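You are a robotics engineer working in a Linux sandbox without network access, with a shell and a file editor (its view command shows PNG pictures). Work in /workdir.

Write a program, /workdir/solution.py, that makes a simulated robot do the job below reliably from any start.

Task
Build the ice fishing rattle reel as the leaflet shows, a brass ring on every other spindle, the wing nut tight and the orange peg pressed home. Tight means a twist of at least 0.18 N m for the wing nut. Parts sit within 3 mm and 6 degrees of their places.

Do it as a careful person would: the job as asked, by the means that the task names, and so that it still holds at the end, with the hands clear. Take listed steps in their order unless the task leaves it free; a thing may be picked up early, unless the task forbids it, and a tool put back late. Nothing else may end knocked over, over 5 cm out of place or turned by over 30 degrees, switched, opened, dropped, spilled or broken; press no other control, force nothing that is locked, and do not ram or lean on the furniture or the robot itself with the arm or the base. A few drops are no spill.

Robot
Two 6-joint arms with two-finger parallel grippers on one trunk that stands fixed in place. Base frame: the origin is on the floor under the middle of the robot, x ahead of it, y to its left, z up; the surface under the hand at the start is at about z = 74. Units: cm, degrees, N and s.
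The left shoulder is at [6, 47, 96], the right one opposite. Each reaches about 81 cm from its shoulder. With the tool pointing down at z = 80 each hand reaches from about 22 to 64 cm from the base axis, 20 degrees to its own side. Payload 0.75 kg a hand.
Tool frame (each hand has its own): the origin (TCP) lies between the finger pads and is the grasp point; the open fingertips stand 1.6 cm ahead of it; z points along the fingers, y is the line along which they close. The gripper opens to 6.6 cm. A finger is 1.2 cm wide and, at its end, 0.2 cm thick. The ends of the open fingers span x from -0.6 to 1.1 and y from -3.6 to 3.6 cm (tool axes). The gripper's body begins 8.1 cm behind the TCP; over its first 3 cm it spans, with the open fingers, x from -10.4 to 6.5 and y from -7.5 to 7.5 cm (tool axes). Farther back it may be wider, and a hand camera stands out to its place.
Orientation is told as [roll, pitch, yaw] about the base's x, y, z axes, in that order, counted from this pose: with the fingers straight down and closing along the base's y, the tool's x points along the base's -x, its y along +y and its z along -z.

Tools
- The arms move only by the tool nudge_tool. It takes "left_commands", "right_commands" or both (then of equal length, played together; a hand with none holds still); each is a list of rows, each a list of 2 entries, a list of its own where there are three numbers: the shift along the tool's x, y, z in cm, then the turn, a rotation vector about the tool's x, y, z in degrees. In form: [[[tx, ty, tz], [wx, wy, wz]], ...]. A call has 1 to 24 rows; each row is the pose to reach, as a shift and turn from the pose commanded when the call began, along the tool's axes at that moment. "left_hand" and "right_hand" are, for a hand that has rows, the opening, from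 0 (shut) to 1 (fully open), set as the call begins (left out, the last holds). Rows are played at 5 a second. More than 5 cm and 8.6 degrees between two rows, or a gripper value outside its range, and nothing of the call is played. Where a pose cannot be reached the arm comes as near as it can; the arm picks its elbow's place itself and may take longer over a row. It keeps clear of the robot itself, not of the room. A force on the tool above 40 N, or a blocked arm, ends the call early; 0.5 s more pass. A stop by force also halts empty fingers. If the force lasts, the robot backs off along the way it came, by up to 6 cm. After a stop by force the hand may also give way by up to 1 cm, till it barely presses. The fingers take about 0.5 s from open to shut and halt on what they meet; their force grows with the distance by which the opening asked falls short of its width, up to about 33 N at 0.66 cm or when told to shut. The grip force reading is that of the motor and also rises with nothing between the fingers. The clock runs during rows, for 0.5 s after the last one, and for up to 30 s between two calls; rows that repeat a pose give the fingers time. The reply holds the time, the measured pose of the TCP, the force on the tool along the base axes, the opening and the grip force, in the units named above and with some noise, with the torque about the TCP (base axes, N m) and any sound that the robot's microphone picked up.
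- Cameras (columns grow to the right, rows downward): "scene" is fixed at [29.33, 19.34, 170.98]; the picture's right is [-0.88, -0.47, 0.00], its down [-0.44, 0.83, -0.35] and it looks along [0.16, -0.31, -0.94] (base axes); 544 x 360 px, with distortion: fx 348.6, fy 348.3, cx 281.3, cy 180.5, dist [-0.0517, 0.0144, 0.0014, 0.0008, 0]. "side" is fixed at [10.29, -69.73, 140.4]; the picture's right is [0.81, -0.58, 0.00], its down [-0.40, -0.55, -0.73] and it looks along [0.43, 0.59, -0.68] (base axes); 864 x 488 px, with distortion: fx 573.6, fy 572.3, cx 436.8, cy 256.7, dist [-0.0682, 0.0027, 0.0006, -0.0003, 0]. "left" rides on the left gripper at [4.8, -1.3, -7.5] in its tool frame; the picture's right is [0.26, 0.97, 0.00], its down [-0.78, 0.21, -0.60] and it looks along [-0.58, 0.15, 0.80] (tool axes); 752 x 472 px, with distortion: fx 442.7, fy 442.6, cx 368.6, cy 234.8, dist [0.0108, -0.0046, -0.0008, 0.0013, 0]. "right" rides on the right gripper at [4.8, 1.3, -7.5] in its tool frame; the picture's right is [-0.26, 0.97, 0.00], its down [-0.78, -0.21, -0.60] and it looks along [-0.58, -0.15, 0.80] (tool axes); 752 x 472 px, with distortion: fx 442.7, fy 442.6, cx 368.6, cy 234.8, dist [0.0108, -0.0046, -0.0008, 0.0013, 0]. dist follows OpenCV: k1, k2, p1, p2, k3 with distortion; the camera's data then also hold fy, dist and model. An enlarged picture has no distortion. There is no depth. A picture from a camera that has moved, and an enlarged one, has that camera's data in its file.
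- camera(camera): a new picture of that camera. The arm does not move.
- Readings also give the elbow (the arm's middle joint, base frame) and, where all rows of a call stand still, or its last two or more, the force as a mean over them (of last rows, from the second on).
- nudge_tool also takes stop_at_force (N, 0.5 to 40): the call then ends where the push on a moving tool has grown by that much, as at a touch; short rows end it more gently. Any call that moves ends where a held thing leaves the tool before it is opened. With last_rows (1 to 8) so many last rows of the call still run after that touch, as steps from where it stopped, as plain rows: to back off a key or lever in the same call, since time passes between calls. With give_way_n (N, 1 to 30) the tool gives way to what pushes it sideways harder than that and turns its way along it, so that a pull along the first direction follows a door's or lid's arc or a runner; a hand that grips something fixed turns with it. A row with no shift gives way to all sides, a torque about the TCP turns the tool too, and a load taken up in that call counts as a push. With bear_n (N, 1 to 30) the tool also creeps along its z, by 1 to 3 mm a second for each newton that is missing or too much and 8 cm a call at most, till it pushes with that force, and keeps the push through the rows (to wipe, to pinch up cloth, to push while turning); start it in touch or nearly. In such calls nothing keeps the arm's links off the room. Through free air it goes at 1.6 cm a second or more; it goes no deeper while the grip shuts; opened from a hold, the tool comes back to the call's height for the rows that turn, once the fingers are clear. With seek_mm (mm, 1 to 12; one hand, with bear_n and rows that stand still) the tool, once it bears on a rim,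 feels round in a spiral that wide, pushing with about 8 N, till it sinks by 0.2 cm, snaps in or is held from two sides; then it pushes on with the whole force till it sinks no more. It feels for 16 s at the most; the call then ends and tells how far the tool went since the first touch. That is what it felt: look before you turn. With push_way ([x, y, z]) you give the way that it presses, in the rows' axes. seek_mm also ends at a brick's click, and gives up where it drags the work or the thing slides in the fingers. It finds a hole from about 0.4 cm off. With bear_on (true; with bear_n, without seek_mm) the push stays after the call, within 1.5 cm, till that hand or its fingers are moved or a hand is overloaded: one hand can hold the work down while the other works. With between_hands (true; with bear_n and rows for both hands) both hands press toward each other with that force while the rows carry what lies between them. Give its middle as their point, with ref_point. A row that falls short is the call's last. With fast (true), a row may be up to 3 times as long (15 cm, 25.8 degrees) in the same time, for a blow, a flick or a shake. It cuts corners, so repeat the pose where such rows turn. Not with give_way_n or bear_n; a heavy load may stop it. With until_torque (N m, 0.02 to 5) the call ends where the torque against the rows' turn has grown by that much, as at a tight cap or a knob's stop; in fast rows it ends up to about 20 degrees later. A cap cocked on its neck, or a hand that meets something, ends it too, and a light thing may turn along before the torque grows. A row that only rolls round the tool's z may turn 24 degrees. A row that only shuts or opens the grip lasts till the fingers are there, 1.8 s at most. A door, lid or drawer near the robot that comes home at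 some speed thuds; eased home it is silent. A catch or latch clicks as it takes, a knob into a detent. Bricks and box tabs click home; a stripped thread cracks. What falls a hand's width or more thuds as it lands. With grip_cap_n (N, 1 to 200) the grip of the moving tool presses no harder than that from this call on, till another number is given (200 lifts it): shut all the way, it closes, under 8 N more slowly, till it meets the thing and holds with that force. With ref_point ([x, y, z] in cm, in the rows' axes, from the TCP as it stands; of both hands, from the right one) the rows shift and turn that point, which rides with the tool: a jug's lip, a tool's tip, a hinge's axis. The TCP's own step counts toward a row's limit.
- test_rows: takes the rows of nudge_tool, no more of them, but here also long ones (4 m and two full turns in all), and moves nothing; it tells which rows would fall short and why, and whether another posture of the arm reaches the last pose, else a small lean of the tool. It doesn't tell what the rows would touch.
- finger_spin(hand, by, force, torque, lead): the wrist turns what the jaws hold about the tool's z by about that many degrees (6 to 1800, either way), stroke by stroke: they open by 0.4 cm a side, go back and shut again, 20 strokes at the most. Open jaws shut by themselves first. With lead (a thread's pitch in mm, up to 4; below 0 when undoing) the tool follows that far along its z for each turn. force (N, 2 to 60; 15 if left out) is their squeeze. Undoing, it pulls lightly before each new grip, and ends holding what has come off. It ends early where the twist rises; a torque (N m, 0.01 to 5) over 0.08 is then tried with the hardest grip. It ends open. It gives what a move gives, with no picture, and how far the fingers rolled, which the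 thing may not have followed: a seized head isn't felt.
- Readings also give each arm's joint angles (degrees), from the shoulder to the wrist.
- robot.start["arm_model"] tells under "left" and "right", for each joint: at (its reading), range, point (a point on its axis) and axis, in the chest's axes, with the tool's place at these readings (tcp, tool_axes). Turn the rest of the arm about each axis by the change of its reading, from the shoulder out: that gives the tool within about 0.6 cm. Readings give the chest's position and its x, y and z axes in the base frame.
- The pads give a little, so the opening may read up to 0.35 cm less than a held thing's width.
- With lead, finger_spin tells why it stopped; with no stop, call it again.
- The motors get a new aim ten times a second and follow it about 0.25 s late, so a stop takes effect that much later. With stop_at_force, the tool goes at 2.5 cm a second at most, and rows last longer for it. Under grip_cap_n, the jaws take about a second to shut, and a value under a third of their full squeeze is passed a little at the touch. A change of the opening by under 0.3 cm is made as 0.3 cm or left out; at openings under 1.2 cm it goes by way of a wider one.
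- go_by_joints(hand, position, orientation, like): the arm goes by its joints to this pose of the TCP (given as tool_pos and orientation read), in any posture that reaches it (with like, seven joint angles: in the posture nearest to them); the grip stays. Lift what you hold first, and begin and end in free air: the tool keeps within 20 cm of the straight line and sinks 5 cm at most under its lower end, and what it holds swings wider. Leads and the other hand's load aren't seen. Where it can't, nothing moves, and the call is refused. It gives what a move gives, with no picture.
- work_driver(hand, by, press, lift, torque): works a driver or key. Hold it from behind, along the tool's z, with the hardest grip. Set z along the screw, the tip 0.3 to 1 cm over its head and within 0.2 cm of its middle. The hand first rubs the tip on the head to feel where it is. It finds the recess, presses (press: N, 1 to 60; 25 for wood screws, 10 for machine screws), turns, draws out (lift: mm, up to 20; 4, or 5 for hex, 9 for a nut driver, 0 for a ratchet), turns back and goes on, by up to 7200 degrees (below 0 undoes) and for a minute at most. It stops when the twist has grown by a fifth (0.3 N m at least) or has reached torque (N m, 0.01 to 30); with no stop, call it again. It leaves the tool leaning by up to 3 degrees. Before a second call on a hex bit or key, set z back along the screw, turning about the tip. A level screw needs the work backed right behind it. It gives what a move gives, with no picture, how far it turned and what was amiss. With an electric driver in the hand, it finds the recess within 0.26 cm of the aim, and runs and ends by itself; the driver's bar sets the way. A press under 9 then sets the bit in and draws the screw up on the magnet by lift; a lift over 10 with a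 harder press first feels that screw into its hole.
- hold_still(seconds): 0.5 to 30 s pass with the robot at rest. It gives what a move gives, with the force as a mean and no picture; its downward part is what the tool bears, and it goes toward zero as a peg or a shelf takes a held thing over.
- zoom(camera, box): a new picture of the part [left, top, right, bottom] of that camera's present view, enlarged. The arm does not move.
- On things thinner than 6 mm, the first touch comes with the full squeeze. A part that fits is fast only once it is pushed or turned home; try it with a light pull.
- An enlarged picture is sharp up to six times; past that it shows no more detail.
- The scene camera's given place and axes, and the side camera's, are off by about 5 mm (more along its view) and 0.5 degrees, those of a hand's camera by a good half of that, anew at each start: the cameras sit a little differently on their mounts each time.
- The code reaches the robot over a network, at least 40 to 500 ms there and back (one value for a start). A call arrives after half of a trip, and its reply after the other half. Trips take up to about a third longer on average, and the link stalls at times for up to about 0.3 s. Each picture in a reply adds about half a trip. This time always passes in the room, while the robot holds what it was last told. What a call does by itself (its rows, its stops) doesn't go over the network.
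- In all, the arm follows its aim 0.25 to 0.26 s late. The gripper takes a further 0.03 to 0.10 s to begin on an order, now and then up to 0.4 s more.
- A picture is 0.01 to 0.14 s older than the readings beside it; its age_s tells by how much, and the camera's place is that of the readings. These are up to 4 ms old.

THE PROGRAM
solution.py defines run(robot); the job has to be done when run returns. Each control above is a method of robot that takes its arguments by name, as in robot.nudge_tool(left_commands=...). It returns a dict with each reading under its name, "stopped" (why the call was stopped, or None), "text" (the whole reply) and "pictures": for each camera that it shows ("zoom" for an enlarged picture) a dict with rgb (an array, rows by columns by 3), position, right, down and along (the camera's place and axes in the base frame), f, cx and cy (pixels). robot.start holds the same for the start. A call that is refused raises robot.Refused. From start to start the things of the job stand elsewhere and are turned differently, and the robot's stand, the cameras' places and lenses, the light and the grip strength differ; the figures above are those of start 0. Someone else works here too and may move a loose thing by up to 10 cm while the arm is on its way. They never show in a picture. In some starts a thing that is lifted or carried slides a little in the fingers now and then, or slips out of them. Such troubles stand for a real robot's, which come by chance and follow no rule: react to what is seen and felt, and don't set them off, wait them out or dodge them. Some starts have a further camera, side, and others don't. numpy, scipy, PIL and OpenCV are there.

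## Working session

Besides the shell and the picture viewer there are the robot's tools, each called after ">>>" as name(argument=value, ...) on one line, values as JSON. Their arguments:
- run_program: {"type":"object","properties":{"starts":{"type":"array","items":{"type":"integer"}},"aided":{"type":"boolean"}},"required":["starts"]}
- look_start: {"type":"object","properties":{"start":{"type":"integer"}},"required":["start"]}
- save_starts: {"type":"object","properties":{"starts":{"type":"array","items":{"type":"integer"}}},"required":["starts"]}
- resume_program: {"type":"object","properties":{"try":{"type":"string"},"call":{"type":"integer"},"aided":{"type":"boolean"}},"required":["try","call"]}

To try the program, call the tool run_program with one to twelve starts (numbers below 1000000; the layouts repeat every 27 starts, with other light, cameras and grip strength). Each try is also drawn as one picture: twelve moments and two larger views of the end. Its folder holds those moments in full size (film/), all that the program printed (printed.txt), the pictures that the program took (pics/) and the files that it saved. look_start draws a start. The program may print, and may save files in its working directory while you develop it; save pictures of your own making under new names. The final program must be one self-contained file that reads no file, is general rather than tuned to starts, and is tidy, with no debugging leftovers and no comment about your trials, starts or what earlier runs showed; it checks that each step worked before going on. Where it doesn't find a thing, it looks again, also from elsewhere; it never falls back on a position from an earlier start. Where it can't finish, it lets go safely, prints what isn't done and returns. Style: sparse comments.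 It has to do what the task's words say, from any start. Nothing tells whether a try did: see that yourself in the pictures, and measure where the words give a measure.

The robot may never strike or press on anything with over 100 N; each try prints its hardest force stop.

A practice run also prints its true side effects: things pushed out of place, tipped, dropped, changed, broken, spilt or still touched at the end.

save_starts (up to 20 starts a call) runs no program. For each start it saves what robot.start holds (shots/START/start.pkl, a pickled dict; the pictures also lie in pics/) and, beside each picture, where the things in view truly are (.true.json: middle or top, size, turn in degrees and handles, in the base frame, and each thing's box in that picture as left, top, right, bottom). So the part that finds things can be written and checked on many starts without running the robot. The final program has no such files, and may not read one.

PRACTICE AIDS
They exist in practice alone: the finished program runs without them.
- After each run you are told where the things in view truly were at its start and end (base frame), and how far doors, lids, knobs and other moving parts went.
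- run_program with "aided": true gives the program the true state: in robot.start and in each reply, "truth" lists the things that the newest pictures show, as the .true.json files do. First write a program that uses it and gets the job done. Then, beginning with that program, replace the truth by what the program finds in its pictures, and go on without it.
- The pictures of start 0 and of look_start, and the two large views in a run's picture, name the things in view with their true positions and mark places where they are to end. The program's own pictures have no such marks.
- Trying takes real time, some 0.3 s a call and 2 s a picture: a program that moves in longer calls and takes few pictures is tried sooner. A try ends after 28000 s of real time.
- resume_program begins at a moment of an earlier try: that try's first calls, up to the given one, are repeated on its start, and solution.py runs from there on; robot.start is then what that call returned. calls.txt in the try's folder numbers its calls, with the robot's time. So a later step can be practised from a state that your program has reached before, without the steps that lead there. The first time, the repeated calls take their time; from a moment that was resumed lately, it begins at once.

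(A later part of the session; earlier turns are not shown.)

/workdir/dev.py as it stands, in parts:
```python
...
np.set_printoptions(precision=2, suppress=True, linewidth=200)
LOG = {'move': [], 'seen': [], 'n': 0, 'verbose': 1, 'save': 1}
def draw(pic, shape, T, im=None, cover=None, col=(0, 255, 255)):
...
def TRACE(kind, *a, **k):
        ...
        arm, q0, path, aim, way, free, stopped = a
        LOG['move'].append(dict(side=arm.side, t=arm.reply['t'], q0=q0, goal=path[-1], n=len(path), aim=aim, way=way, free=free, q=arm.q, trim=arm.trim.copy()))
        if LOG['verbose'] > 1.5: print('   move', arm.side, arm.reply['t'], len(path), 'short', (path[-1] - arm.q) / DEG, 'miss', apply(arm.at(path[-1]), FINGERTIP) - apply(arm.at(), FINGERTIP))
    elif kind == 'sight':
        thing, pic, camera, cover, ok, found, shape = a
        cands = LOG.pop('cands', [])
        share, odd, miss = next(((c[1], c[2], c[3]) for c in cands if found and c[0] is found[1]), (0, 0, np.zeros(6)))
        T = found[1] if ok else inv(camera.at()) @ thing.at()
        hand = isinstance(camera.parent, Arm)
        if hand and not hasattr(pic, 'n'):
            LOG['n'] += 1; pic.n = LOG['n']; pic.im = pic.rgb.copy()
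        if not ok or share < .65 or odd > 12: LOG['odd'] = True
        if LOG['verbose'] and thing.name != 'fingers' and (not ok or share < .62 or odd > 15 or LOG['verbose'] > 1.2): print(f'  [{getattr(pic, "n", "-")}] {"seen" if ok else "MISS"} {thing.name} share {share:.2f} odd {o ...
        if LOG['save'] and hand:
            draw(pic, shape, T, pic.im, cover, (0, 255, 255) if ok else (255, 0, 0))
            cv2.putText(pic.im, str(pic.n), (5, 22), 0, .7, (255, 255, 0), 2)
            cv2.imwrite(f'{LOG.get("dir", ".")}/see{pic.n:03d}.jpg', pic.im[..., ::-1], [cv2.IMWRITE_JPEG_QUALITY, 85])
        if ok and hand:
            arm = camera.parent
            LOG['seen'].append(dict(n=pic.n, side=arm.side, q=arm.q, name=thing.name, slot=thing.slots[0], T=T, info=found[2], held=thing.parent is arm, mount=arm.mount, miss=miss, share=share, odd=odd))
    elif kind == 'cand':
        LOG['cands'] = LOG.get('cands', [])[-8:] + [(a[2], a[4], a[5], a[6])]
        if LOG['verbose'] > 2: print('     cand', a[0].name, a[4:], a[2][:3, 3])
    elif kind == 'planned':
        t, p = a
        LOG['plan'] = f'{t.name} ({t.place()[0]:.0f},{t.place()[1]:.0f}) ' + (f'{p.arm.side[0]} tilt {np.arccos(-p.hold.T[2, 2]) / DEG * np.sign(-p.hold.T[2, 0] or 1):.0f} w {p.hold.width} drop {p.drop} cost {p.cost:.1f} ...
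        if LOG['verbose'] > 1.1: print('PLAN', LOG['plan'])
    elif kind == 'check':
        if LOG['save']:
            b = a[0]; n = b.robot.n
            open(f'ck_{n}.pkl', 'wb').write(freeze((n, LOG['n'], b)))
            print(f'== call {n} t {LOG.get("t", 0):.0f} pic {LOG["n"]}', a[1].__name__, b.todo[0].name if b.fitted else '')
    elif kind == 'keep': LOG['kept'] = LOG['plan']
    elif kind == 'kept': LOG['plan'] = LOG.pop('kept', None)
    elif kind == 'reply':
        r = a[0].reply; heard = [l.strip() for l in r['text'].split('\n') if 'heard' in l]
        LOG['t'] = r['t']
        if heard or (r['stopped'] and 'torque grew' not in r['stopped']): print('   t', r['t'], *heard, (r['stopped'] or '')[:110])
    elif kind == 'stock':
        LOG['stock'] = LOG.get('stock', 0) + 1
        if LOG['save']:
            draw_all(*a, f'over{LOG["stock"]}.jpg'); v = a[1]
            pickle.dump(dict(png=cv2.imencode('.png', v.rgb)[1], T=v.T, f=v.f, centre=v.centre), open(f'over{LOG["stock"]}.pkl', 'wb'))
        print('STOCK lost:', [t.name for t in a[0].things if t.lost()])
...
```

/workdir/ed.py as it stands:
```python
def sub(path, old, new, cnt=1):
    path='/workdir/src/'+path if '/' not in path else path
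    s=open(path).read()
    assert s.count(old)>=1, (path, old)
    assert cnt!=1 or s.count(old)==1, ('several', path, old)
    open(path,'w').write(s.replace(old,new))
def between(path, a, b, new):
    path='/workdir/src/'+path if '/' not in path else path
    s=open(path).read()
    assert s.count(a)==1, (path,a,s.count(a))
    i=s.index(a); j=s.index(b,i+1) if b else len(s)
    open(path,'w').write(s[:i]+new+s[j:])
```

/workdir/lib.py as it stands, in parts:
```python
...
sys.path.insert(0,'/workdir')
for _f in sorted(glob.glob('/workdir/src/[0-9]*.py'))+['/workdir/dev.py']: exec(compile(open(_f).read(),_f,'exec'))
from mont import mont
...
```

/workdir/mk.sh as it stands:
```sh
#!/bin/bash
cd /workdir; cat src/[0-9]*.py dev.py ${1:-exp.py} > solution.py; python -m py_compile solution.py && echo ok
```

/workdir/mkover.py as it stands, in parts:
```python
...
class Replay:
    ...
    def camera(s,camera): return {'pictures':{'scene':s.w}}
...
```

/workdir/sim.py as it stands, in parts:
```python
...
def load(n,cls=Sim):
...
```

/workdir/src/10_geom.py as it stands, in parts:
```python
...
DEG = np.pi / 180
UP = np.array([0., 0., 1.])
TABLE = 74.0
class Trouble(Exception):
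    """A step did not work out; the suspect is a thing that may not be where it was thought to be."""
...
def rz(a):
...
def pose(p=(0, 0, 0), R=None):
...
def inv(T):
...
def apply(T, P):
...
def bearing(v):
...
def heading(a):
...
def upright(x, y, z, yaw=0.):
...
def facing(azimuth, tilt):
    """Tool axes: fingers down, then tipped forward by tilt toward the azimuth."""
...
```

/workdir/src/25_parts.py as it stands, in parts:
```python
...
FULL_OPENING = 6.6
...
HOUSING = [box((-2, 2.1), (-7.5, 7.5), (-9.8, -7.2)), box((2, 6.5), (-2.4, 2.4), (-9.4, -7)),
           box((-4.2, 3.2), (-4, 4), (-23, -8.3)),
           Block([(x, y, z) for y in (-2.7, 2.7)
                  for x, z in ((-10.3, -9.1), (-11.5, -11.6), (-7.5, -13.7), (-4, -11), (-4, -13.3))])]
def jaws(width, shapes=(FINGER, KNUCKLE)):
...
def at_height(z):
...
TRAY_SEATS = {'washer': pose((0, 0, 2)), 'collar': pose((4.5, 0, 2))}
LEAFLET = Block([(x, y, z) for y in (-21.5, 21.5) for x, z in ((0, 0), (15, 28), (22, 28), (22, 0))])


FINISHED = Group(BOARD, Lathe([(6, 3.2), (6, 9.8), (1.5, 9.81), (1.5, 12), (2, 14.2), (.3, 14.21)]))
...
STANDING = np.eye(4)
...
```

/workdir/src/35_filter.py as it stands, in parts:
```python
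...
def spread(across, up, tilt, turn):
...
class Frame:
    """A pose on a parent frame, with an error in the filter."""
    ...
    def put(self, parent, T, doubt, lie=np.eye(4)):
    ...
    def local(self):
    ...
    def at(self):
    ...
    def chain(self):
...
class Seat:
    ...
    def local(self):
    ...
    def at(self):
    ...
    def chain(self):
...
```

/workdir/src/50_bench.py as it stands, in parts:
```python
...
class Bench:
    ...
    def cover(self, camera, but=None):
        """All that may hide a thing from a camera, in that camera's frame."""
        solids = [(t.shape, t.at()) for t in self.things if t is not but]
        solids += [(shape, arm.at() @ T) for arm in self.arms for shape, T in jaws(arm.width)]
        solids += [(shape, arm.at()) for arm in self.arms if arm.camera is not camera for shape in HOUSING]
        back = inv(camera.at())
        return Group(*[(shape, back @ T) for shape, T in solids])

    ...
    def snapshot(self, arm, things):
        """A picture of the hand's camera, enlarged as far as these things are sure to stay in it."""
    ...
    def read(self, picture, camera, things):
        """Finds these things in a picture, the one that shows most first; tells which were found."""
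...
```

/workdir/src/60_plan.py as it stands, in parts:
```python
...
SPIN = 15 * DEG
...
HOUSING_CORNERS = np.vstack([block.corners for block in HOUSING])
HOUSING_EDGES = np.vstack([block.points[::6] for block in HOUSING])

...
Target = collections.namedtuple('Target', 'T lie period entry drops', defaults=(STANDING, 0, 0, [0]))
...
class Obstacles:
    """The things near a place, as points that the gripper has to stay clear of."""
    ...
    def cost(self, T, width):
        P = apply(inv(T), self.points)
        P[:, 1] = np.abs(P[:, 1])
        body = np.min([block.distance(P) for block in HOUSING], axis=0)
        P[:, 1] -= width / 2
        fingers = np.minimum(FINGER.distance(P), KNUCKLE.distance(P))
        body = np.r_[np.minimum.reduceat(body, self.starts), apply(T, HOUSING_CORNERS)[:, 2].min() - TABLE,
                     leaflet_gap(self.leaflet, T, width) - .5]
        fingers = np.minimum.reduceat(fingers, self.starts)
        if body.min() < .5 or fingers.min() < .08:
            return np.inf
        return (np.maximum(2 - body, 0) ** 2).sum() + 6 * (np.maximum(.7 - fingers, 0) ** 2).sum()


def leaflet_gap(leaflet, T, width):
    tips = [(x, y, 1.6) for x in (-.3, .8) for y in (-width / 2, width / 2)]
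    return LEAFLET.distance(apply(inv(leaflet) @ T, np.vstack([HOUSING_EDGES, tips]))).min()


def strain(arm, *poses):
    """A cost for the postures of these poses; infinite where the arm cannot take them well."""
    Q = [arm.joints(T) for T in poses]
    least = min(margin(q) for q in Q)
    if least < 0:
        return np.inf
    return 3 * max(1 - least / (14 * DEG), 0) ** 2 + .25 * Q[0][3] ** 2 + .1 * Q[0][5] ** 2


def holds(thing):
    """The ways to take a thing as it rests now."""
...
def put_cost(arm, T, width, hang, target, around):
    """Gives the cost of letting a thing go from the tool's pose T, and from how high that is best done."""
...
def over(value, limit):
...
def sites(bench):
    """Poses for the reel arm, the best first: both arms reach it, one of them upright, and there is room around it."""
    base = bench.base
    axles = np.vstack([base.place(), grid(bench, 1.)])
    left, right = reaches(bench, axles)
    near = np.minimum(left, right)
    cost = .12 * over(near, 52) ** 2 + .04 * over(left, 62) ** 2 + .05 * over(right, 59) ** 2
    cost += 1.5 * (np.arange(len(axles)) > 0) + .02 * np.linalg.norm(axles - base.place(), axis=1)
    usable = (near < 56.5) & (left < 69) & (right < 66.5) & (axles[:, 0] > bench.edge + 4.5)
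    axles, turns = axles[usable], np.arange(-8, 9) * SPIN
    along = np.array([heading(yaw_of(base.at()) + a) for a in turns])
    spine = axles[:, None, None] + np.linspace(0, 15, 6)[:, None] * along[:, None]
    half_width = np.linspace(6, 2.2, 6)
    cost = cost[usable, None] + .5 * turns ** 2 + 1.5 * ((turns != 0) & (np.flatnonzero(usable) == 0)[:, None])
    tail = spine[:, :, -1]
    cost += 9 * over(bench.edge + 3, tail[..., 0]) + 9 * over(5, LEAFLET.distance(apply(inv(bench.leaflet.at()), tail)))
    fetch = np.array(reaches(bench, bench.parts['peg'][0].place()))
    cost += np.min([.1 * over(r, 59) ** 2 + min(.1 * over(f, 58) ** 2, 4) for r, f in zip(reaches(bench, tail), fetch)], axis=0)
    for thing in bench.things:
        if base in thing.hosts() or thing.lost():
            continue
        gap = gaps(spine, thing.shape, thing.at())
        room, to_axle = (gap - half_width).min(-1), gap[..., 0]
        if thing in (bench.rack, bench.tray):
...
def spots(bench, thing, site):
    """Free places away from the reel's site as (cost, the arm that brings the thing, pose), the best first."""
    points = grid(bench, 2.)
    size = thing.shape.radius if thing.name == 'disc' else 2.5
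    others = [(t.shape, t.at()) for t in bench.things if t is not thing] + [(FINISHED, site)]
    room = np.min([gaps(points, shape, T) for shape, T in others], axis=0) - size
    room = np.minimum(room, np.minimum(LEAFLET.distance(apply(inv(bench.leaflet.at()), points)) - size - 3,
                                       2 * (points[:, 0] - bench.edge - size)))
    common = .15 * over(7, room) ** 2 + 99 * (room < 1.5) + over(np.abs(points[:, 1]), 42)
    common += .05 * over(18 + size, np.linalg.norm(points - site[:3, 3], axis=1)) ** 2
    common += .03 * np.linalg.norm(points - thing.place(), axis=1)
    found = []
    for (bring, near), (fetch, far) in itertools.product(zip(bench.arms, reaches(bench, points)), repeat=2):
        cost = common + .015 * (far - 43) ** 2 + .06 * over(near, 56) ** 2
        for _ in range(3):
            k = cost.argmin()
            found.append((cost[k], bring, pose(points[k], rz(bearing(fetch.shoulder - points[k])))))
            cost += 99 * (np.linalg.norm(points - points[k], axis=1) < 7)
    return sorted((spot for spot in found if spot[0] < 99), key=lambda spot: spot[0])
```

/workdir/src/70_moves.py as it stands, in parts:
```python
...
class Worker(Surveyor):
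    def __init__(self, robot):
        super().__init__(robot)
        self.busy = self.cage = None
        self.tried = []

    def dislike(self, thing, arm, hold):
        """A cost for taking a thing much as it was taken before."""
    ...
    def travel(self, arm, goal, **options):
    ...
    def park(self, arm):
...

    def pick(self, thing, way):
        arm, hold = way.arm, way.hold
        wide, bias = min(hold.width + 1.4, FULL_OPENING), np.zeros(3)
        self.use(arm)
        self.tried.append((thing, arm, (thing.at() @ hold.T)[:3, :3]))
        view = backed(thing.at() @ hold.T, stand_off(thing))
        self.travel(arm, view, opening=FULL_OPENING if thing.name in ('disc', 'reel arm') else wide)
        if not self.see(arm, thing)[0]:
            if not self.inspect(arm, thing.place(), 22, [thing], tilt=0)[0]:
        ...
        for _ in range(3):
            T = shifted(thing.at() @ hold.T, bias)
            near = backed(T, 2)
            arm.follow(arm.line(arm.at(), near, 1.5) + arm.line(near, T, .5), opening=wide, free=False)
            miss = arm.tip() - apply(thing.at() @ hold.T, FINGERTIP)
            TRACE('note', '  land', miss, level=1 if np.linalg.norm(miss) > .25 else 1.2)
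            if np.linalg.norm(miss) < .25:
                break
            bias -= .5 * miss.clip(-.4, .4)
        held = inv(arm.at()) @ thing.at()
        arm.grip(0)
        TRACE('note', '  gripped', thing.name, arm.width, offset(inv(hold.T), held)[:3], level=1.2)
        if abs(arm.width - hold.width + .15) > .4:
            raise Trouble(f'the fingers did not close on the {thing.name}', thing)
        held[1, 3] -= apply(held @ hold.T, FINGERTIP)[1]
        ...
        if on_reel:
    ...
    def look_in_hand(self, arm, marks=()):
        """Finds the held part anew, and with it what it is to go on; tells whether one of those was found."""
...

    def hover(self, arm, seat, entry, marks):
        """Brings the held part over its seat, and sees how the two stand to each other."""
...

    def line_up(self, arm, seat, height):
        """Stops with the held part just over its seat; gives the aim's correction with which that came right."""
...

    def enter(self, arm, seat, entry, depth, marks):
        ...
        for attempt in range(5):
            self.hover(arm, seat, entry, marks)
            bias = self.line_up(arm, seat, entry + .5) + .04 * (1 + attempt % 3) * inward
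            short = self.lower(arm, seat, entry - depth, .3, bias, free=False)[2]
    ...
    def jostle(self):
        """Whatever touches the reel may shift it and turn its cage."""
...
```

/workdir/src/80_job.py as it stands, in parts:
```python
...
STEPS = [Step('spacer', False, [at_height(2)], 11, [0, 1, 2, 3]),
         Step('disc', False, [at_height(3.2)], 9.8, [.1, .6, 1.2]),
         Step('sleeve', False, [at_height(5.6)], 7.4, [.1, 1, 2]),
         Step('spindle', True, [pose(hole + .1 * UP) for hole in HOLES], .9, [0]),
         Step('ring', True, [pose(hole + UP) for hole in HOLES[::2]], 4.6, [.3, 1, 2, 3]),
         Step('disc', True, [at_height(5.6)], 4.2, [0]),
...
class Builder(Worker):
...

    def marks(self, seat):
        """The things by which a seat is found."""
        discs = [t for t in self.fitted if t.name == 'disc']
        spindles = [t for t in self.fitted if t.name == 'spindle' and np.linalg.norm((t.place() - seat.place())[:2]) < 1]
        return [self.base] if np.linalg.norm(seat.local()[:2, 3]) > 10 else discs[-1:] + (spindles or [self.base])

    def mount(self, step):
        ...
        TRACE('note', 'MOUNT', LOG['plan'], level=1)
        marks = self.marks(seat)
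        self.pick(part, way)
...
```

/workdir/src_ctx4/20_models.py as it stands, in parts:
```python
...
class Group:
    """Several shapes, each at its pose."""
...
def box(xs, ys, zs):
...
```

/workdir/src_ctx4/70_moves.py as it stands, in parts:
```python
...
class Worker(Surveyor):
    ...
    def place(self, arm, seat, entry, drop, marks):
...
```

```bash
cd /workdir && cp exp_full.py exp.py && python - <<'EOF'
from ed import *
sub('25_parts.py','''(22, 28), (22, 0))])

''','''(22, 28), (22, 0))])
PLATFORM = box((-20, 18.3), (-62, 62), (80, 86.3))
''')
sub('60_plan.py','''HOUSING_EDGES = np.vstack([block.points[::6] for block in HOUSING])''','''HOUSING_EDGES = np.vstack([block.points[::4] for block in HOUSING])''')
sub('60_plan.py',"leaflet_gap(self.leaflet, T, width) - .5]","clearance(self.leaflet, T, width) - .5]")
between('60_plan.py','def leaflet_gap(','def strain(','''def clearance(leaflet, T, width):
    """How far the gripper is from the leaflet and from the robot's own platform."""
    points = np.vstack([HOUSING_EDGES] + [apply(J, shape.corners) for shape, J in jaws(width)])
    return min(LEAFLET.distance(apply(inv(leaflet) @ T, points)).min(), PLATFORM.distance(apply(T, points)).min())


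''')
sub('70_moves.py','leaflet_gap(','clearance(')
sub('60_plan.py',"(axles[:, 0] > bench.edge + 4.5)","(axles[:, 0] > max(bench.edge + 4.5, 27))")
sub('60_plan.py',"9 * over(bench.edge + 3, tail[..., 0])","9 * over(max(bench.edge + 3, 24), tail[..., 0])")
sub('60_plan.py',"2 * (points[:, 0] - bench.edge - size)))","2 * (points[:, 0] - max(bench.edge, 22) - size)))")
sub('50_bench.py','''        solids += [(shape, arm.at()) for arm in self.arms if arm.camera is not camera for shape in HOUSING]
        back = inv(camera.at())
        return Group(*[(shape, back @ T) for shape, T in solids])''','''        solids += [(shape, arm.at()) for arm in self.arms if arm.slots[0] not in camera.chain() for shape in HOUSING]
        back = inv(camera.at())
        return Group((PLATFORM, back), *[(shape, back @ T) for shape, T in solids])''')
sub('70_moves.py','''        self.tried = []
''','''        self.tried = []
        self.far_camera = Frame(self.belief, None, np.eye(4), np.zeros(6))
''')
sub('70_moves.py','''    def pick(self, thing, way):''','''    def watch_from_afar(self, things):
        """The idle arm looks across at how these things stand to each other."""
        arm = next(a for a in self.arms if a is not self.busy)
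        middle = np.mean([t.place() for t in things], axis=0)
        way, distance = bearing(middle - arm.shoulder), np.linalg.norm((middle - arm.shoulder)[:2])
        radius = np.clip(distance - 28, 25, 36)
        tilt = np.arctan2(distance - radius + 8, 103 - middle[2]) - 33 * DEG
        self.travel(arm, pose(arm.shoulder + radius * heading(way) + 2 * UP, facing(way, tilt)), opening=FULL_OPENING)
        self.far_camera.put(arm.camera, np.eye(4), spread(.15, .15, .3, .3))
        found = self.read(self.snapshot(arm, things), self.far_camera, things)
        self.park(arm)
        return found

    def pick(self, thing, way):''')
sub('70_moves.py','''            bias -= .5 * miss.clip(-.4, .4)
''','''            bias -= .5 * miss.clip(-.4, .4)
        if np.linalg.norm(miss) > .6:
            raise Trouble(f'the fingers did not get to the {thing.name}')
''')
between('70_moves.py','    def hover(','    def line_up','''    def hover(self, arm, seat, entry, marks, twice=False):
        """Brings the held part over its seat, and sees how the two stand to each other."""
        part = arm.load
        self.travel(arm, seat.at() @ at_height(entry + 2.2) @ inv(part.local()))
        seen = self.look_in_hand(arm, marks)
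        if twice or not seen:
            self.jostle()
            if not any(self.watch_from_afar([part, *marks])[1:]) and not seen:
                raise Trouble('the reel is not where it was')

''')
sub('70_moves.py',"            self.hover(arm, seat, entry, marks)\n","            self.hover(arm, seat, entry, marks, arm.load.name == 'disc' or attempt > 1)\n")
sub('80_job.py',"""        spindles = [t for t in self.fitted if t.name == 'spindle' and np.linalg.norm((t.place() - seat.place())[:2]) < 1]
        return [self.base] if np.linalg.norm(seat.local()[:2, 3]) > 10 else discs[-1:] + (spindles or [self.base])
""","""        spindles = [t for t in self.fitted if t.name == 'spindle']
        return {'ring': discs + [t for t in spindles if np.linalg.norm((t.place() - seat.place())[:2]) < 1],
                'disc': discs + [self.base] + spindles, 'peg': [self.base]}.get(step.name, discs[-1:] + [self.base])
""")
sub('80_job.py',"def marks(self, seat):","def marks(self, step, seat):")
sub('80_job.py',"self.marks(seat)","self.marks(step, seat)")
sub('/workdir/dev.py',"'verbose': 1, 'save'","'verbose': 1.2, 'save'")
sub('/workdir/dev.py',"if LOG['verbose'] > 1.1: print('PLAN'","if LOG['verbose'] > 1.3: print('PLAN'")
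sub('/workdir/dev.py',"hand = isinstance(camera.parent, Arm)","arm = camera.parent if isinstance(camera.parent, Arm) else getattr(camera.parent, 'parent', None) if isinstance(camera, Frame) else None\n        hand = isinstance(arm, Arm)")
sub('/workdir/dev.py',"            arm = camera.parent\n","")
sub('/workdir/dev.py',"if 'heard' in l]","if 'heard' in l or 'short' in l]")
EOF
./mk.sh; (timeout 560 python sim.py 27 28 29 30 31 32 33 34 35 36 37  > v/simA.txt 2>&1 &) ; timeout 560 python sim.py 283 284 285 286 287 288 289 290 291 292 293  > v/simB.txt 2>&1; sleep 5; cat v/simA.txt v/simB.txt | grep -v SHIFT | paste - - | cut -c1-260
```

```text
ok
0 SITE [32.  6.] -37 from [47.46 -3.86] -82 cost 3.8	     [49. 59.] sleL0* reeR0* spaL2 disL1 sleL0 spiR1 spiR1 spiR1 spiR0 spiR0 spiR0 rinR1 rinR2 rinR2 disL1 wasR3 colR3 winR0 pegR1 t 19
1 SITE [34.64  7.  ] -133 from [36.91 13.33] -88 cost 4.7	     [49. 61.] pegR5* rinL1* reeL0* spaL1 disL1 sleL1 spiR2 spiL2 spiR1 spiR0 spiR0 spiR0 rinL1 rinR3 rinR1 disL0 wasL2 colR4 winR1 pegR3 t 59
2 SITE [41.82 -8.  ] 103 from [55.17 -5.06] 133 cost 2.7	     [66. 53.] pegL2* reeR1* spaL1 disL1 sleR1 spiR0 spiR0 spiR0 spiR0 spiR0 spiR0 rinL1 rinR2 rinR1 disL1 wasR3 colR3 winL1 pegL1 t 42
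3 SITE [33.82  5.  ] -87 from [35.4  13.67] -87 cost 1.7	     [50. 59.] reeL0* spaL1 disL1 sleL0 spiR1 spiR1 spiR0 spiR0 spiR0 spiR0 rinL1 rinR2 rinR1 disL0 wasR3 colR4 winR0 pegR1 t 17
4 SITE [39.  6.] -168 from [56.36 20.61] -123 cost 8.9	     [53. 62.] rinR0* rinR0* reeL0* spaR2 disL1 sleL0 spiR2 spiR2 spiR0 spiR0 spiR0 spiR0 rinL2 rinR2 rinR1 disL0 wasR3 colR3 winR0 pegR4* pegR4 t 67
5 SITE [31.45  7.  ] -43 from [45.56 13.31] -43 cost 3.4	     [47. 60.] winR0* reeL0* spaL2 disL1 sleL0 spiR1 spiR1 spiR0 spiR1 spiR0 spiR1 rinR2 rinR1 rinR3 disL0 wasR3 colR3 winR1 pegR2 t 16
6 SITE [38.07  8.34] -94 from [38.07  8.34] -94 cost 1.2	     [50. 64.] spaR1 disL1 sleL0 spiR2 spiR2 spiR1 spiR1 spiR0 spiR0 rinL1 rinR2 rinR0 disL0 wasR3 colR4 winR2 pegR0* pegR1 t 22
7 SITE [36.  5.] -66 from [44.85 17.  ] -66 cost 1.9	     [52. 60.] spaR2* reeL0* spaR2 disL1 sleL0 spiR2 spiR1 spiR1 spiR0 spiR0 spiR0 rinL2 rinL1 rinR1 disL0 wasR3 colR4 winR0 pegR1* pegR1 t 33
8 SITE [37.  5.] -45 from [39.89 12.23] -90 cost 2.1	     [52. 61.] pegR1* reeL0* spaL2 disL0 sleL0 spiR1 spiR1 spiR1 spiR0 spiR0 spiR0 rinR3 rinR3 rinR1 disL0 wasR3 colR3 winL3b pegR3 t 37
9 SITE [27.18 -1.  ] 3 from [48.87 14.32] -72 cost 4.6	     [52. 51.] pegL1* rinL0* reeL1* spaL2 disL1 sleL0 spiR0 spiR0 spiR1 spiR0 spiR1 spiR0 rinR1 rinL2 rinR2 disL0 wasR3 colR3 winR0 pegL1 t 35
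10 SITE [39.09  5.  ] 167 from [44.35 11.34] 107 cost 2.8	     [53. 62.] reeL0* spaL2 disL1 sleL0 spiR2 spiR2 spiR0 spiR0 spiR0 spiR0 rinL2 rinR2 rinR1 disL0 wasR3 colR3 winL3b TROUBLE there is no way to put the peg on t 53
13 SITE [ 41.04 -10.18] -168 from [ 41.04 -10.18] -168 cost 1.1	     [67. 51.] pegR1* spaR1 disL1 sleL1 spiR0 spiR0 spiR0 spiR0 spiR0 spiR0 rinL1 rinR2 rinR1 disL1 wasR3 colR3 winR0 pegR2 t 51
14 SITE [38.36 -5.  ] 141 from [51.23 -5.56] 96 cost 4.9	     [61. 53.] pegR7* spaL0* reeR1* spaL2 disL1 sleL1 spiR0 spiR0 spiR0 spiR0 spiR0 spiR0 rinR2 rinR1 rinR1 disL0 wasR3 colR4 winL1 pegL2 t 49
15 SITE [38.45  6.  ] -159 from [52.67 -0.17] -144 cost 6.4	     [52. 62.] reeR1* spaL2 disL1 sleL0 spiR2 spiR1 spiR1 spiR0 spiR0 spiR0 rinL1 rinR3 rinR0 disL0 wasR3 colR4 winR2b pegR3 t 15
16 SITE [39.82 -7.  ] 122 from [ 47.65 -11.8 ] 92 cost 3.6	     [64. 52.] winL0* reeR0* spaL2 disL1 sleL1 spiR0 spiR0 spiR0 spiR0 spiR0 spiR0 rinR1 rinR1 rinL6* rinL2 disL0 wasR2 colR3 winL2b pegR7* pegL2 t 61
17 SITE [28.18  0.  ] -9 from [45.33  0.18] -9 cost 3.4	     [52. 52.] rinL0* reeL0* spaL2 disL1 sleL0 spiR0 spiR0 spiR0 spiR0 spiR1 spiR0 rinR1 rinR1 rinL1 disL0 wasR2 colR3 winR2b pegR1 t 22
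18 SITE [38.09  4.  ] 157 from [47.67  1.32] 97 cost 2.8	     [54. 60.] reeR1* spaL2 disL1 sleL0 spiR1 spiR1 spiR0 spiR0 spiR0 spiR0 rinL1 rinL1 rinR2 disL0 wasR3 colR3 winL3b TROUBLE there is no way to put the peg on t 75
19 SITE [40.64 -7.  ] 153 from [52.43 -0.11] -177 cost 2.3	     [64. 53.] reeL1* spaL1 disL1 sleL1 spiR0 spiR0 spiR0 spiR0 spiR0 spiR0 rinR1 rinL1 rinR1 disL1 wasR3 colR3 winL1 pegR1* pegL2 t 47
20 SITE [38.27  5.  ] -135 from [44.02 15.48] -90 cost 5.9	     [53. 61.] pegR4* spaL0* rinR1* reeL0* spaL2 disL1 sleL0 spiR2 spiR2 spiR0 spiR0 spiR0 spiR0 rinR2 rinR1 rinR1 disL0 wasR3 colR3 winL1 pegR2 t 46
21 SITE [39.73 -5.  ] 170 from [48.25  3.62] -175 cost 2.7	     [62. 54.] rinR1* reeL0* spaL1 disL1 sleL0 spiR0 spiR0 spiR0 spiR0 spiR0 spiR0 rinR1 rinR1 rinR1 disL0 wasR4 colR4 winR4b pegR2* pegL3 t 62
22 SITE [38.18 -5.  ] 121 from [ 58.77 -13.17] 121 cost 2.4	     [61. 53.] pegL6* reeR1* spaL2 disL1 sleL0 spiR0 spiR0 spiR0 spiR0 spiR0 spiR0 rinR1 rinR1 rinR1 disL0 wasR3 colR3 winL2b pegL1 t 34
23 SITE [39.91  5.  ] 179 from [52.7  -2.47] 179 cost 4.4	     [54. 62.] spaR1* reeR0* spaR1 disL1 sleL0 spiR2 spiR2 spiR0 spiR0 spiR0 spiR0 rinR3 rinR1 rinR0 disL0 wasR3 colR3 winL2 TROUBLE there is no way to put the peg on t 70
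```

```bash
cd /workdir && cat > p4.py <<'EOF'
from sim import *
b=load(29)
peg=b.parts['peg'][0]
for t in b.things:
    if t is not peg: t.put(None,pose((0,0,0)),np.zeros(6))
H=[h for h in holds(peg) if h.width<2 and 45*DEG<np.arccos(-h.T[2,2])<63*DEG]
for ax,ay in ((30,0),(34,-5),(38,-5),(42,-8)):
  out=[[],[]]
  for a in range(-180,180,15):
    site=upright(ax,ay,TABLE,a*DEG);tgt=Target(site@STEPS[-1].seats[0],STANDING,0,1.4,[0])
    there=Obstacles(b,tgt.T[:3,3],[peg],[(FINISHED,site)])
    for k,arm in enumerate(b.arms):
        out[k].append(min(put_cost(arm,tgt.T@pose(R=rz(t*SPIN))@h.T,1.6,2.4,tgt,there)[0] for h in H for t in range(24)))
  print(ax,ay)
  print(' yaw',' '.join('%4d'%a for a in range(-180,180,15)))
  print('  x ',' '.join('%4d'%(ax+14.8*np.cos(a*DEG)) for a in range(-180,180,15)))
  for k in (0,1):
    print('  d ',' '.join('%4d'%np.linalg.norm((np.array([ax,ay,0])+14.8*heading(a*DEG)-b.arms[k].shoulder)[:2]) for a in range(-180,180,15)))
    print('  '+'LR'[k],'',' '.join('%4.1f'%c for c in out[k]))
EOF
python p4.py
```

```text
30 0
 yaw -180 -165 -150 -135 -120 -105  -90  -75  -60  -45  -30  -15    0   15   30   45   60   75   90  105  120  135  150  165
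  x    15   15   17   19   22   26   30   33   37   40   42   44   44   44   42   40   37   33   30   26   22   19   17   15
  d    47   51   55   59   62   64   66   67   67   67   65   63   60   57   54   50   46   42   40   38   38   38   41   44
  L   inf  inf  inf  inf  inf  inf  inf  inf  inf  inf  3.2  1.1  0.5  0.6  0.5  0.3  0.3  0.3  0.2  0.2  0.3  inf  inf  inf
  d    47   44   41   38   38   38   40   42   46   50   54   57   60   63   65   67   67   67   66   64   62   59   55   51
  R   inf  inf  inf  inf  0.3  0.2  0.2  0.3  0.3  0.3  0.5  0.6  0.5  1.1  3.2  inf  inf  inf  inf  inf  inf  inf  inf  inf
34 -5
 yaw -180 -165 -150 -135 -120 -105  -90  -75  -60  -45  -30  -15    0   15   30   45   60   75   90  105  120  135  150  165
  x    19   19   21   23   26   30   34   37   41   44   46   48   48   48   46   44   41   37   34   30   26   23   21   19
  d    53   57   61   64   68   70   72   73   73   73   72   70   67   64   60   56   52   49   46   44   44   45   47   50
  L   inf  inf  inf  inf  inf  inf  inf  inf  inf  inf  inf  4.8  1.6  0.6  0.6  0.6  0.4  0.4  0.4  0.3  0.3  0.5  3.0  inf
  d    44   40   37   36   35   36   39   42   45   49   53   56   59   62   64   65   65   64   63   61   58   55   51   47
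  R   inf  inf  3.1  0.4  0.3  0.2  0.1  0.2  0.3  0.4  0.5  0.5  0.6  1.2  3.0  inf  inf  inf  4.9  inf  inf  inf  inf  inf
38 -5
 yaw -180 -165 -150 -135 -120 -105  -90  -75  -60  -45  -30  -15    0   15   30   45   60   75   90  105  120  135  150  165
  x    23   23   25   27   30   34   38   41   45   48   50   52   52   52   50   48   45   41   38   34   30   27   25   23
  d    54   58   62   66   69   72   74   75   75   75   74   72   69   66   63   59   55   52   49   47   46   46   48   51
  L   inf  inf  inf  inf  inf  inf  inf  inf  inf  inf  inf  inf  3.0  0.7  0.6  0.6  0.5  0.4  0.3  0.2  0.3  0.4  0.6  2.9
  d    45   42   39   38   38   39   41   45   49   52   56   60   62   65   66   67   67   66   65   62   60   56   52   49
  R   inf  2.9  0.6  0.4  0.3  0.2  0.2  0.3  0.3  0.4  0.5  0.5  0.7  2.4  inf  inf  inf  inf  2.5  3.2  inf  inf  inf  inf
42 -8
 yaw -180 -165 -150 -135 -120 -105  -90  -75  -60  -45  -30  -15    0   15   30   45   60   75   90  105  120  135  150  165
  x    27   27   29   31   34   38   42   45   49   52   54   56   56   56   54   52   49   45   42   38   34   31   29   27
  d    58   62   66   70   73   76   78   79   80   80   79   77   74   71   68   64   60   56   53   51   50   51   52   55
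  L   2.0  3.5  inf  2.9  inf  inf  inf  inf  inf  inf  inf  inf  inf  3.2  1.0  0.7  0.6  0.5  0.5  0.4  0.3  0.4  0.5  0.7
  d    44   41   39   38   38   40   43   46   50   54   58   61   64   66   67   67   67   66   64   62   59   55   51   48
  R   2.0  0.7  0.5  0.3  0.2  0.2  0.3  0.3  0.3  0.5  0.6  0.6  1.4  3.6  inf  inf  inf  inf  2.0  0.8  1.6  inf  7.2  2.7
```

```bash
cd /workdir && python - <<'EOF'
from ed import *
sub('60_plan.py',"9 * over(max(bench.edge + 3, 24), tail[..., 0])","over(max(bench.edge + 5, 27.5), tail[..., 0]) ** 2")
EOF
./mk.sh; (timeout 560 python sim.py 31 37 283 288 290 28 > v/simA.txt 2>&1 &) ; timeout 560 python sim.py 291 293 294 295 289 286 > v/simB.txt 2>&1; sleep 5; cat v/simA.txt v/simB.txt | grep -v SHIFT | paste - - | cut -c1-260
```

```text
ok
4 SITE [ 39. -10.] -123 from [56.36 20.61] -123 cost 9.4	     [66. 50.] rinR0* winR1* reeL1* spaL1 disL1 sleL1 spiR0 spiR0 spiR0 spiR0 spiR0 spiR0 rinL1 rinR1 rinR1 disL1 wasR3 colR5 winR0 pegR4* pegR1 t 44
10 SITE [27.09  0.  ] 2 from [44.35 11.34] 107 cost 3.7	     [52. 52.] reeL0* spaL2 disL1 sleL0 spiR0 spiR0 spiR0 spiR1 spiR0 spiR1 rinR2 rinR2 rinL3 disL0 wasR3 colR3 winL3b pegR1* pegR1 t 33
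13 SITE [ 41.04 -10.18] -168 from [ 41.04 -10.18] -168 cost 2.4	     [67. 51.] pegR1* spaR1 disL1 sleL1 spiR0 spiR0 spiR0 spiR0 spiR0 spiR0 rinL1 rinR2 rinR1 disL1 wasR3 colR3 winR0 pegR2 t 47
18 SITE [27.09  7.  ] -23 from [47.67  1.32] 97 cost 4.1	     [45. 58.] pegR1* reeL1* spaL2 disL1 sleL0 spiR1 spiR1 spiR3 spiR0 spiR1 spiR0 rinL1 rinL1 rinR2 disL0 wasR3 colR3 winL3b pegR1 t 27
20 SITE [38.27  5.  ] -135 from [44.02 15.48] -90 cost 5.9	     [53. 61.] pegR4* spaL0* rinR1* reeL0* spaL2 disL1 sleL0 spiR2 spiR2 spiR0 spiR0 spiR0 spiR0 rinR2 rinR1 rinR1 disL0 wasR3 colR3 winL1 pegR2 t 47
1 SITE [34.64  8.  ] -118 from [36.91 13.33] -88 cost 5.0	     [48. 62.] pegR5* rinL1* reeL0* spaL1 disL1 sleL1 spiR2 spiL2 spiR1 spiR0 spiR0 spiR0 rinL1 rinR3 rinR1 disL0 wasL2 colR4 winR1 pegR3 t 56
21 SITE [38.73 -5.  ] 125 from [48.25  3.62] -175 cost 3.1	     [61. 53.] rinR1* winR1* reeL1* spaL1 disL1 sleL0 spiR0 spiR0 spiR0 spiR0 spiR0 spiR0 rinR1 rinR1 rinR1 disL0 wasR4 colR4 winR0 pegR8* pegL1 t 56
23 SITE [41.91  5.  ] 164 from [52.7  -2.47] 179 cost 5.7	     [55. 63.] spaR1* reeR0* spaR1 disL1 sleL0 spiR2 spiR2 spiR1 spiR0 spiR0 spiR0 rinR1 rinR1 rinR4 disL0 wasR3 colL3 winL2b pegR1* pegR5 t 53
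24 SITE [27.64  6.  ] 90 from [53.65  6.9 ] 180 cost 4.9	     [46. 57.] rinL1* reeL1* spaL2 disL1 sleL0 spiR1 spiR1 spiR2 spiR0 spiR1 spiR0 rinL1 rinR2 rinR1 disL0 wasR3 colR3 winR0 pegL1 t 22
25 SITE [37.18 -5.  ] 119 from [39.98 -5.98] 89 cost 2.0	     [61. 52.] sleL1* reeL0* spaL2 disL1 sleL0 spiR0 spiR0 spiR0 spiR0 spiR0 spiR0 rinR1 rinR1 rinR1 disL0 wasR2 colR3 winL2b TROUBLE there is no way to put the peg on t 50
19 SITE [40.64 -7.  ] 153 from [52.43 -0.11] -177 cost 2.3	     [64. 53.] reeL1* spaL1 disL1 sleL1 spiR0 spiR0 spiR0 spiR0 spiR0 spiR0 rinR1 rinL1 rinR1 disL1 wasR3 colR3 winL1 pegR1* pegL2 t 48
16 SITE [39.82 -7.  ] 122 from [ 47.65 -11.8 ] 92 cost 3.6	     [64. 52.] winL0* reeR0* spaL2 disL1 sleL1 spiR0 spiR0 spiR0 spiR0 spiR0 spiR0 rinR1 rinR1 rinL6* rinL2 disL0 wasR2 colR3 winL2b pegR7* pegL2 t 64
```

>>> run_program(starts=[54,28,29])

```text
start 54: the program ran to its end; ended at 1094 s after 480 calls; force stops 0; side effects: none; picture: runs/042_start54/film.png
truly, at the start (base frame, cm): reel arm middle [47.4, -9.6, 80.5], turned -82.0 degrees; nylon spacer middle [42.9, 7.4, 74.6], turned 10.0 degrees; reel disc middle [46.1, 21.3, 75.2], turned -91.0 degrees; reel disc middle [61.9, 16.7, 75.2], turned 3.0 degrees; hub sleeve middle [33.1, 9.2, 75.6], turned -179.0 degrees; cage spindle middle [55.8, -26.4, 78.5], turned -95.0 degrees; cage spindle middle [60.2, -26.8, 78.5], turned -95.0 degrees; cage spindle middle [55.4, -30.4, 78.5], turned -95.0 degrees; cage spindle middle [59.8, -30.8, 78.5], turned -95.0 degrees; cage spindle middle [55.1, -34.4, 78.5], turned -95.0 degrees; cage spindle middle [59.5, -34.8, 78.5], turned -95.0 degrees; rattle ring middle [59.5, -18.3, 74.6], turned 106.0 degrees; rattle ring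 middle [65.8, -13.3, 74.6], turned -169.0 degrees; rattle ring middle [64.9, -23.7, 74.6], turned 8.0 degrees; drag washer middle [36.2, -14.8, 76.2], turned -91.0 degrees; steel collar middle [36.2, -19.3, 76.2], turned -91.0 degrees
truly, at the end (base frame, cm): reel arm middle [36.0, 2.3, 80.5], turned -38.0 degrees; nylon spacer middle [31.4, 5.9, 76.6], turned 19.0 degrees; reel disc middle [31.4, 5.9, 78.4], turned -127.0 degrees; reel disc middle [31.4, 5.9, 84.0], turned 113.0 degrees; hub sleeve middle [31.4, 5.9, 81.2], turned 178.0 degrees; cage spindle middle [35.7, 5.4, 80.5], turned 8.0 degrees; cage spindle middle [28.7, 2.4, 80.5], turned -50.0 degrees; cage spindle middle [29.6, 9.9, 80.5], turned -37.0 degrees; cage spindle middle [33.2, 1.8, 80.5], turned -52.0 degrees; cage spindle middle [34.0, 9.4, 80.5], turned -24.0 degrees; cage spindle middle [27.1, 6.4, 80.5], turned -68.0 degrees; rattle ring middle [29.6, 9.8, 78.8], turned 174.0 degrees; rattle ring middle [35.7, 5.4, 78.8], turned -64.0 degrees; rattle ring middle [28.6, 2.4, 78.8], turned 76.0 degrees; drag washer middle [31.3, 5.9, 85.4], turned -82.0 degrees; steel collar middle [34.0, -19.4, 75.9], turned -109.0 degrees
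the collar is not where it was; looking again
the collar is not where it was; looking again
not found: collar; looking again
not found: collar; looking again
not found: collar; looking again
not found: collar; looking again
Stopped: too many attempts have failed. Not done: collar, wing nut, peg  t 1094 calls 480 pics 61

start 28: the program ran to its end; ended at 1203 s after 496 calls; force stops 0; side effects: none; picture: runs/042_start28/film.png
truly, at the start (base frame, cm): reel arm middle [37.4, 7.7, 80.5], turned -89.0 degrees; nylon spacer middle [51.0, 4.9, 74.6], turned -113.0 degrees; reel disc middle [31.4, 37.6, 75.2], turned -91.0 degrees; reel disc middle [58.1, 31.9, 75.2], turned -109.0 degrees; hub sleeve middle [25.1, 25.3, 75.6], turned -19.0 degrees; cage spindle middle [33.7, -10.5, 78.5], turned -83.0 degrees; cage spindle middle [38.1, -10.0, 78.5], turned -83.0 degrees; cage spindle middle [34.2, -14.5, 78.5], turned -83.0 degrees; cage spindle middle [38.6, -13.9, 78.5], turned -83.0 degrees; cage spindle middle [34.7, -18.5, 78.5], turned -83.0 degrees; cage spindle middle [39.1, -17.9, 78.5], turned -83.0 degrees; rattle ring middle [50.8, -31.6, 74.6], turned -158.0 degrees; rattle ring middle [24.4, 13.5, 74.6], turned -116.0 degrees; rattle ring middle [54.8, -4.5, 74.6], turned 34.0 degrees; drag washer middle [26.3, -10.7, 76.2], turned -91.0 degrees; steel collar middle [26.3, -15.2, 76.2], turned -91.0 degrees
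truly, at the end (base frame, cm): reel arm middle [40.1, 10.3, 80.5], turned -114.0 degrees; nylon spacer middle [42.5, 15.7, 76.6], turned -135.0 degrees; reel disc middle [42.4, 15.7, 84.0], turned -133.0 degrees; reel disc middle [42.4, 15.7, 78.4], turned -133.0 degrees; hub sleeve middle [42.5, 15.6, 81.2], turned 72.0 degrees; cage spindle middle [38.2, 16.7, 80.5], turned -7.0 degrees; cage spindle middle [39.4, 12.5, 80.5], turned -32.0 degrees; cage spindle middle [45.4, 19.0, 80.5], turned -76.0 degrees; cage spindle middle [43.8, 11.5, 80.5], turned 48.0 degrees; cage spindle middle [41.1, 19.9, 80.5], turned -122.0 degrees; cage spindle middle [46.7, 14.7, 80.5], turned -167.0 degrees; rattle ring middle [46.6, 14.7, 78.8], turned -14.0 degrees; rattle ring middle [41.1, 19.9, 78.8], turned 173.0 degrees; rattle ring middle [39.3, 12.6, 78.8], turned 38.0 degrees; drag washer middle [42.4, 15.7, 85.4], turned -58.0 degrees; steel collar middle [42.5, 15.7, 85.8], turned 60.0 degrees
the reel is not where it was; looking again
the disc slipped out of the fingers; looking again
   t 318.6 heard: thud stopped in row 8 (left hand): the held thing left the tool; the commanded pose is now the measured one
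the disc slipped out of the fingers; looking again
  tight [0.08, 0.04, 0.15, 0.2, 0.21, 0.24, 0.24, 0.29, 0.26, 0.34, 0.36, 0.41, 0.49]
The rattle reel is built.  t 1203 calls 496 pics 86

start 29: the program ran to its end; ended at 852 s after 467 calls; force stops 0; side effects: none; picture: runs/042_start29/film.png
truly, at the start (base frame, cm): reel arm middle [51.6, 0.0, 80.5], turned 133.0 degrees; nylon spacer middle [27.4, -4.0, 74.6], turned 52.0 degrees; reel disc middle [38.5, 28.0, 75.2], turned -166.0 degrees; reel disc middle [58.1, 23.8, 75.2], turned 53.0 degrees; hub sleeve middle [26.2, 5.7, 75.6], turned -154.0 degrees; cage spindle middle [45.5, -21.8, 78.5], turned -77.0 degrees; cage spindle middle [49.7, -20.8, 78.5], turned -77.0 degrees; cage spindle middle [46.4, -25.7, 78.5], turned -77.0 degrees; cage spindle middle [50.7, -24.7, 78.5], turned -77.0 degrees; cage spindle middle [47.3, -29.6, 78.5], turned -77.0 degrees; cage spindle middle [51.6, -28.6, 78.5], turned -77.0 degrees; rattle ring middle [26.5, -21.9, 74.6], turned -177.0 degrees; rattle ring middle [63.9, -15.3, 74.6], turned 134.0 degrees; rattle ring middle [32.6, 2.8, 74.6], turned 68.0 degrees; drag washer middle [35.0, -19.7, 76.2], turned -83.0 degrees; steel collar middle [35.6, -24.2, 76.2], turned -83.0 degrees
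truly, at the end (base frame, cm): reel arm middle [40.4, -2.0, 80.5], turned 102.0 degrees; nylon spacer middle [41.6, -7.8, 76.6], turned 113.0 degrees; reel disc middle [46.1, -2.3, 79.3], turned 131.0 degrees; reel disc middle [41.6, -7.8, 78.4], turned -7.0 degrees; hub sleeve middle [41.6, -7.8, 81.2], turned 110.0 degrees; cage spindle middle [39.5, -4.3, 80.6], turned -130.0 degrees; cage spindle middle [38.9, -11.3, 80.5], turned -65.0 degrees; cage spindle middle [45.9, -8.4, 80.5], turned -113.0 degrees; cage spindle middle [37.2, -7.3, 80.5], turned -65.0 degrees; cage spindle middle [43.7, -5.7, 80.5], turned -39.0 degrees; cage spindle middle [43.4, -11.8, 80.5], turned -38.0 degrees; rattle ring middle [39.8, -4.0, 78.8], turned -96.0 degrees; rattle ring middle [39.0, -11.4, 78.8], turned -173.0 degrees; rattle ring middle [45.9, -8.4, 78.8], turned 109.0 degrees; drag washer middle [35.0, -19.7, 76.2], turned -83.0 degrees; steel collar middle [35.6, -24.2, 76.2], turned -83.0 degrees
the disc slipped out of the fingers; looking again
not found: disc; looking again
not found: disc; looking again
not found: disc; looking again
not found: disc; looking again
not found: disc; looking again
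Stopped: too many attempts have failed. Not done: disc, washer, collar, wing nut, peg  t 852 calls 467 pics 51
```

```bash
cd /workdir && R=runs/042_start54; grep -n -A45 "mount washer" $R/log.txt | cut -c1-170; echo; R=runs/042_start29; grep -A40 "mount disc" $R/log.txt | tail -42 | head -30| cut -c1-200
```

```text
148:== call 252 t 650 pic 53 mount washer
149-MOUNT washer (36,-15) r tilt 10 w 2.8 drop 0.7 cost 2.5
150-  land [-0.01  0.07 -0.05]
151-  gripped washer 2.64 [0.07 0.01 0.05]
152-  [55] MISS reel arm share 0.35 odd 7.3
153-  lower 2.30 [-0.1   0.08  0.02]
154-  lower 0.95 [ 0.04 -0.03  0.09]
155-  enter washer 0 0.09
156-  lower 0.70 [ 0.05  0.07 -0.07]
157-  [56] MISS reel arm share 0.48 odd 0.4
158-  seated washer [-0.   -0.04 -0.03] [0.61 0.46 0.  ]
159-== call 266 t 685 pic 56 mount collar
160-MOUNT collar (36,-19) r tilt 10 w 2.2 drop 0.7 cost 2.9
161-  [57] MISS collar share 0.00 odd 0.0
162-  [57] MISS collar share 0.30 odd 5.5
163-  [58] MISS collar share 0.08 odd 10.5
164-  [58] MISS collar share 0.30 odd 5.9
165-the collar is not where it was; looking again
166-  [-] MISS tray share 0.30 odd 8.1
167-  [-] seen tray share 0.52 odd 0.0 [-0. -0.  0.] [0.   0.   0.02]
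168-STOCK lost: []
169-MOUNT collar (32,-20) r tilt 10 w 2.2 drop 0.7 cost 3.3
170-  [59] MISS collar share 0.15 odd 2.3
171-  [59] MISS collar share 0.23 odd 2.3
172-  [60] MISS collar share 0.22 odd 23.0
173-  [60] MISS collar share 0.25 odd 2.2
174-the collar is not where it was; looking again
175-  [-] MISS tray share 0.52 odd 0.0
176-  [-] seen tray share 0.52 odd 0.0 [-0.01 -0.    0.  ] [0.   0.   0.04]
177-STOCK lost: []
178-  [61] MISS tray share 0.26 odd 1.8
179-  [61] MISS tray share 0.34 odd 8.9
180-  [61] MISS collar share 0.32 odd 4.8
181-  [61] MISS collar share 0.43 odd 3.0
182-  [-] seen tray share 0.58 odd 0.5 [-0.22  0.02 -0.01] [-0.01 -0.01  0.11]
183-STOCK lost: ['collar']
184-not found: collar; looking again
185-  [-] MISS tray share 0.59 odd 2.7
186-STOCK lost: ['collar']
187-not found: collar; looking again
188-STOCK lost: ['collar']
189-not found: collar; looking again
190-STOCK lost: ['collar']
191-not found: collar; looking again
192-STOCK lost: ['collar']
193-Stopped: too many attempts have failed. Not done: collar, wing nut, peg

  lower 0.10 [0.05 0.06 0.08]
  seated sleeve [ 0.   -0.    0.02] [-0.01 -0.16  0.  ]
== call 112 t 260 pic 23 mount spindle
MOUNT spindle (48,-30) r tilt 10 w 1.4 drop 0 cost 0.1
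  land [ 0.06 -0.05  0.  ]
  gripped spindle 1.25 [ 0.05  0.05 -0.  ]
  lower 1.40 [ 0.22 -0.09 -0.12]
  lower 2.60 [ 0.09 -0.09 -0.12]
  lower 1.40 [ 0.11 -0.07 -0.15]
  lower 0.05 [ 0.04 -0.04  0.12]
  enter spindle 0 0.12
  seated spindle [-0.01 -0.   -0.02] [ 0.2   0.01 -0.  ]
== call 126 t 287 pic 26 mount spindle
MOUNT spindle (47,-26) r tilt 10 w 1.4 drop 0 cost 0.2
  land [-0.   -0.04  0.01]
  gripped spindle 1.25 [ 0.04  0.01 -0.01]
  lower 1.40 [ 0.01  0.07 -0.08]
  lower 0.05 [0.01 0.03 0.05]
  enter spindle 0 0.05
  seated spindle [-0.   -0.01 -0.04] [ 0.15  0.23 -0.  ]
== call 138 t 312 pic 29 mount spindle
MOUNT spindle (46,-22) r tilt 10 w 1.4 drop 0 cost 0.2
  land [0.04 0.03 0.07]
--
== call 229 t 496 pic 50 mount disc
MOUNT disc (39,28) l tilt 28 w 3 drop 0 cost 1.1
  land [ 0.01  0.02 -0.05]
  gripped disc 2.85 [-0.01 -0.01  0.05]
   t 517.2 stopped in row 21 (left hand): the held thing left the tool; the commanded pose is now the measured one
the disc slipped out of the fingers; looking again
```

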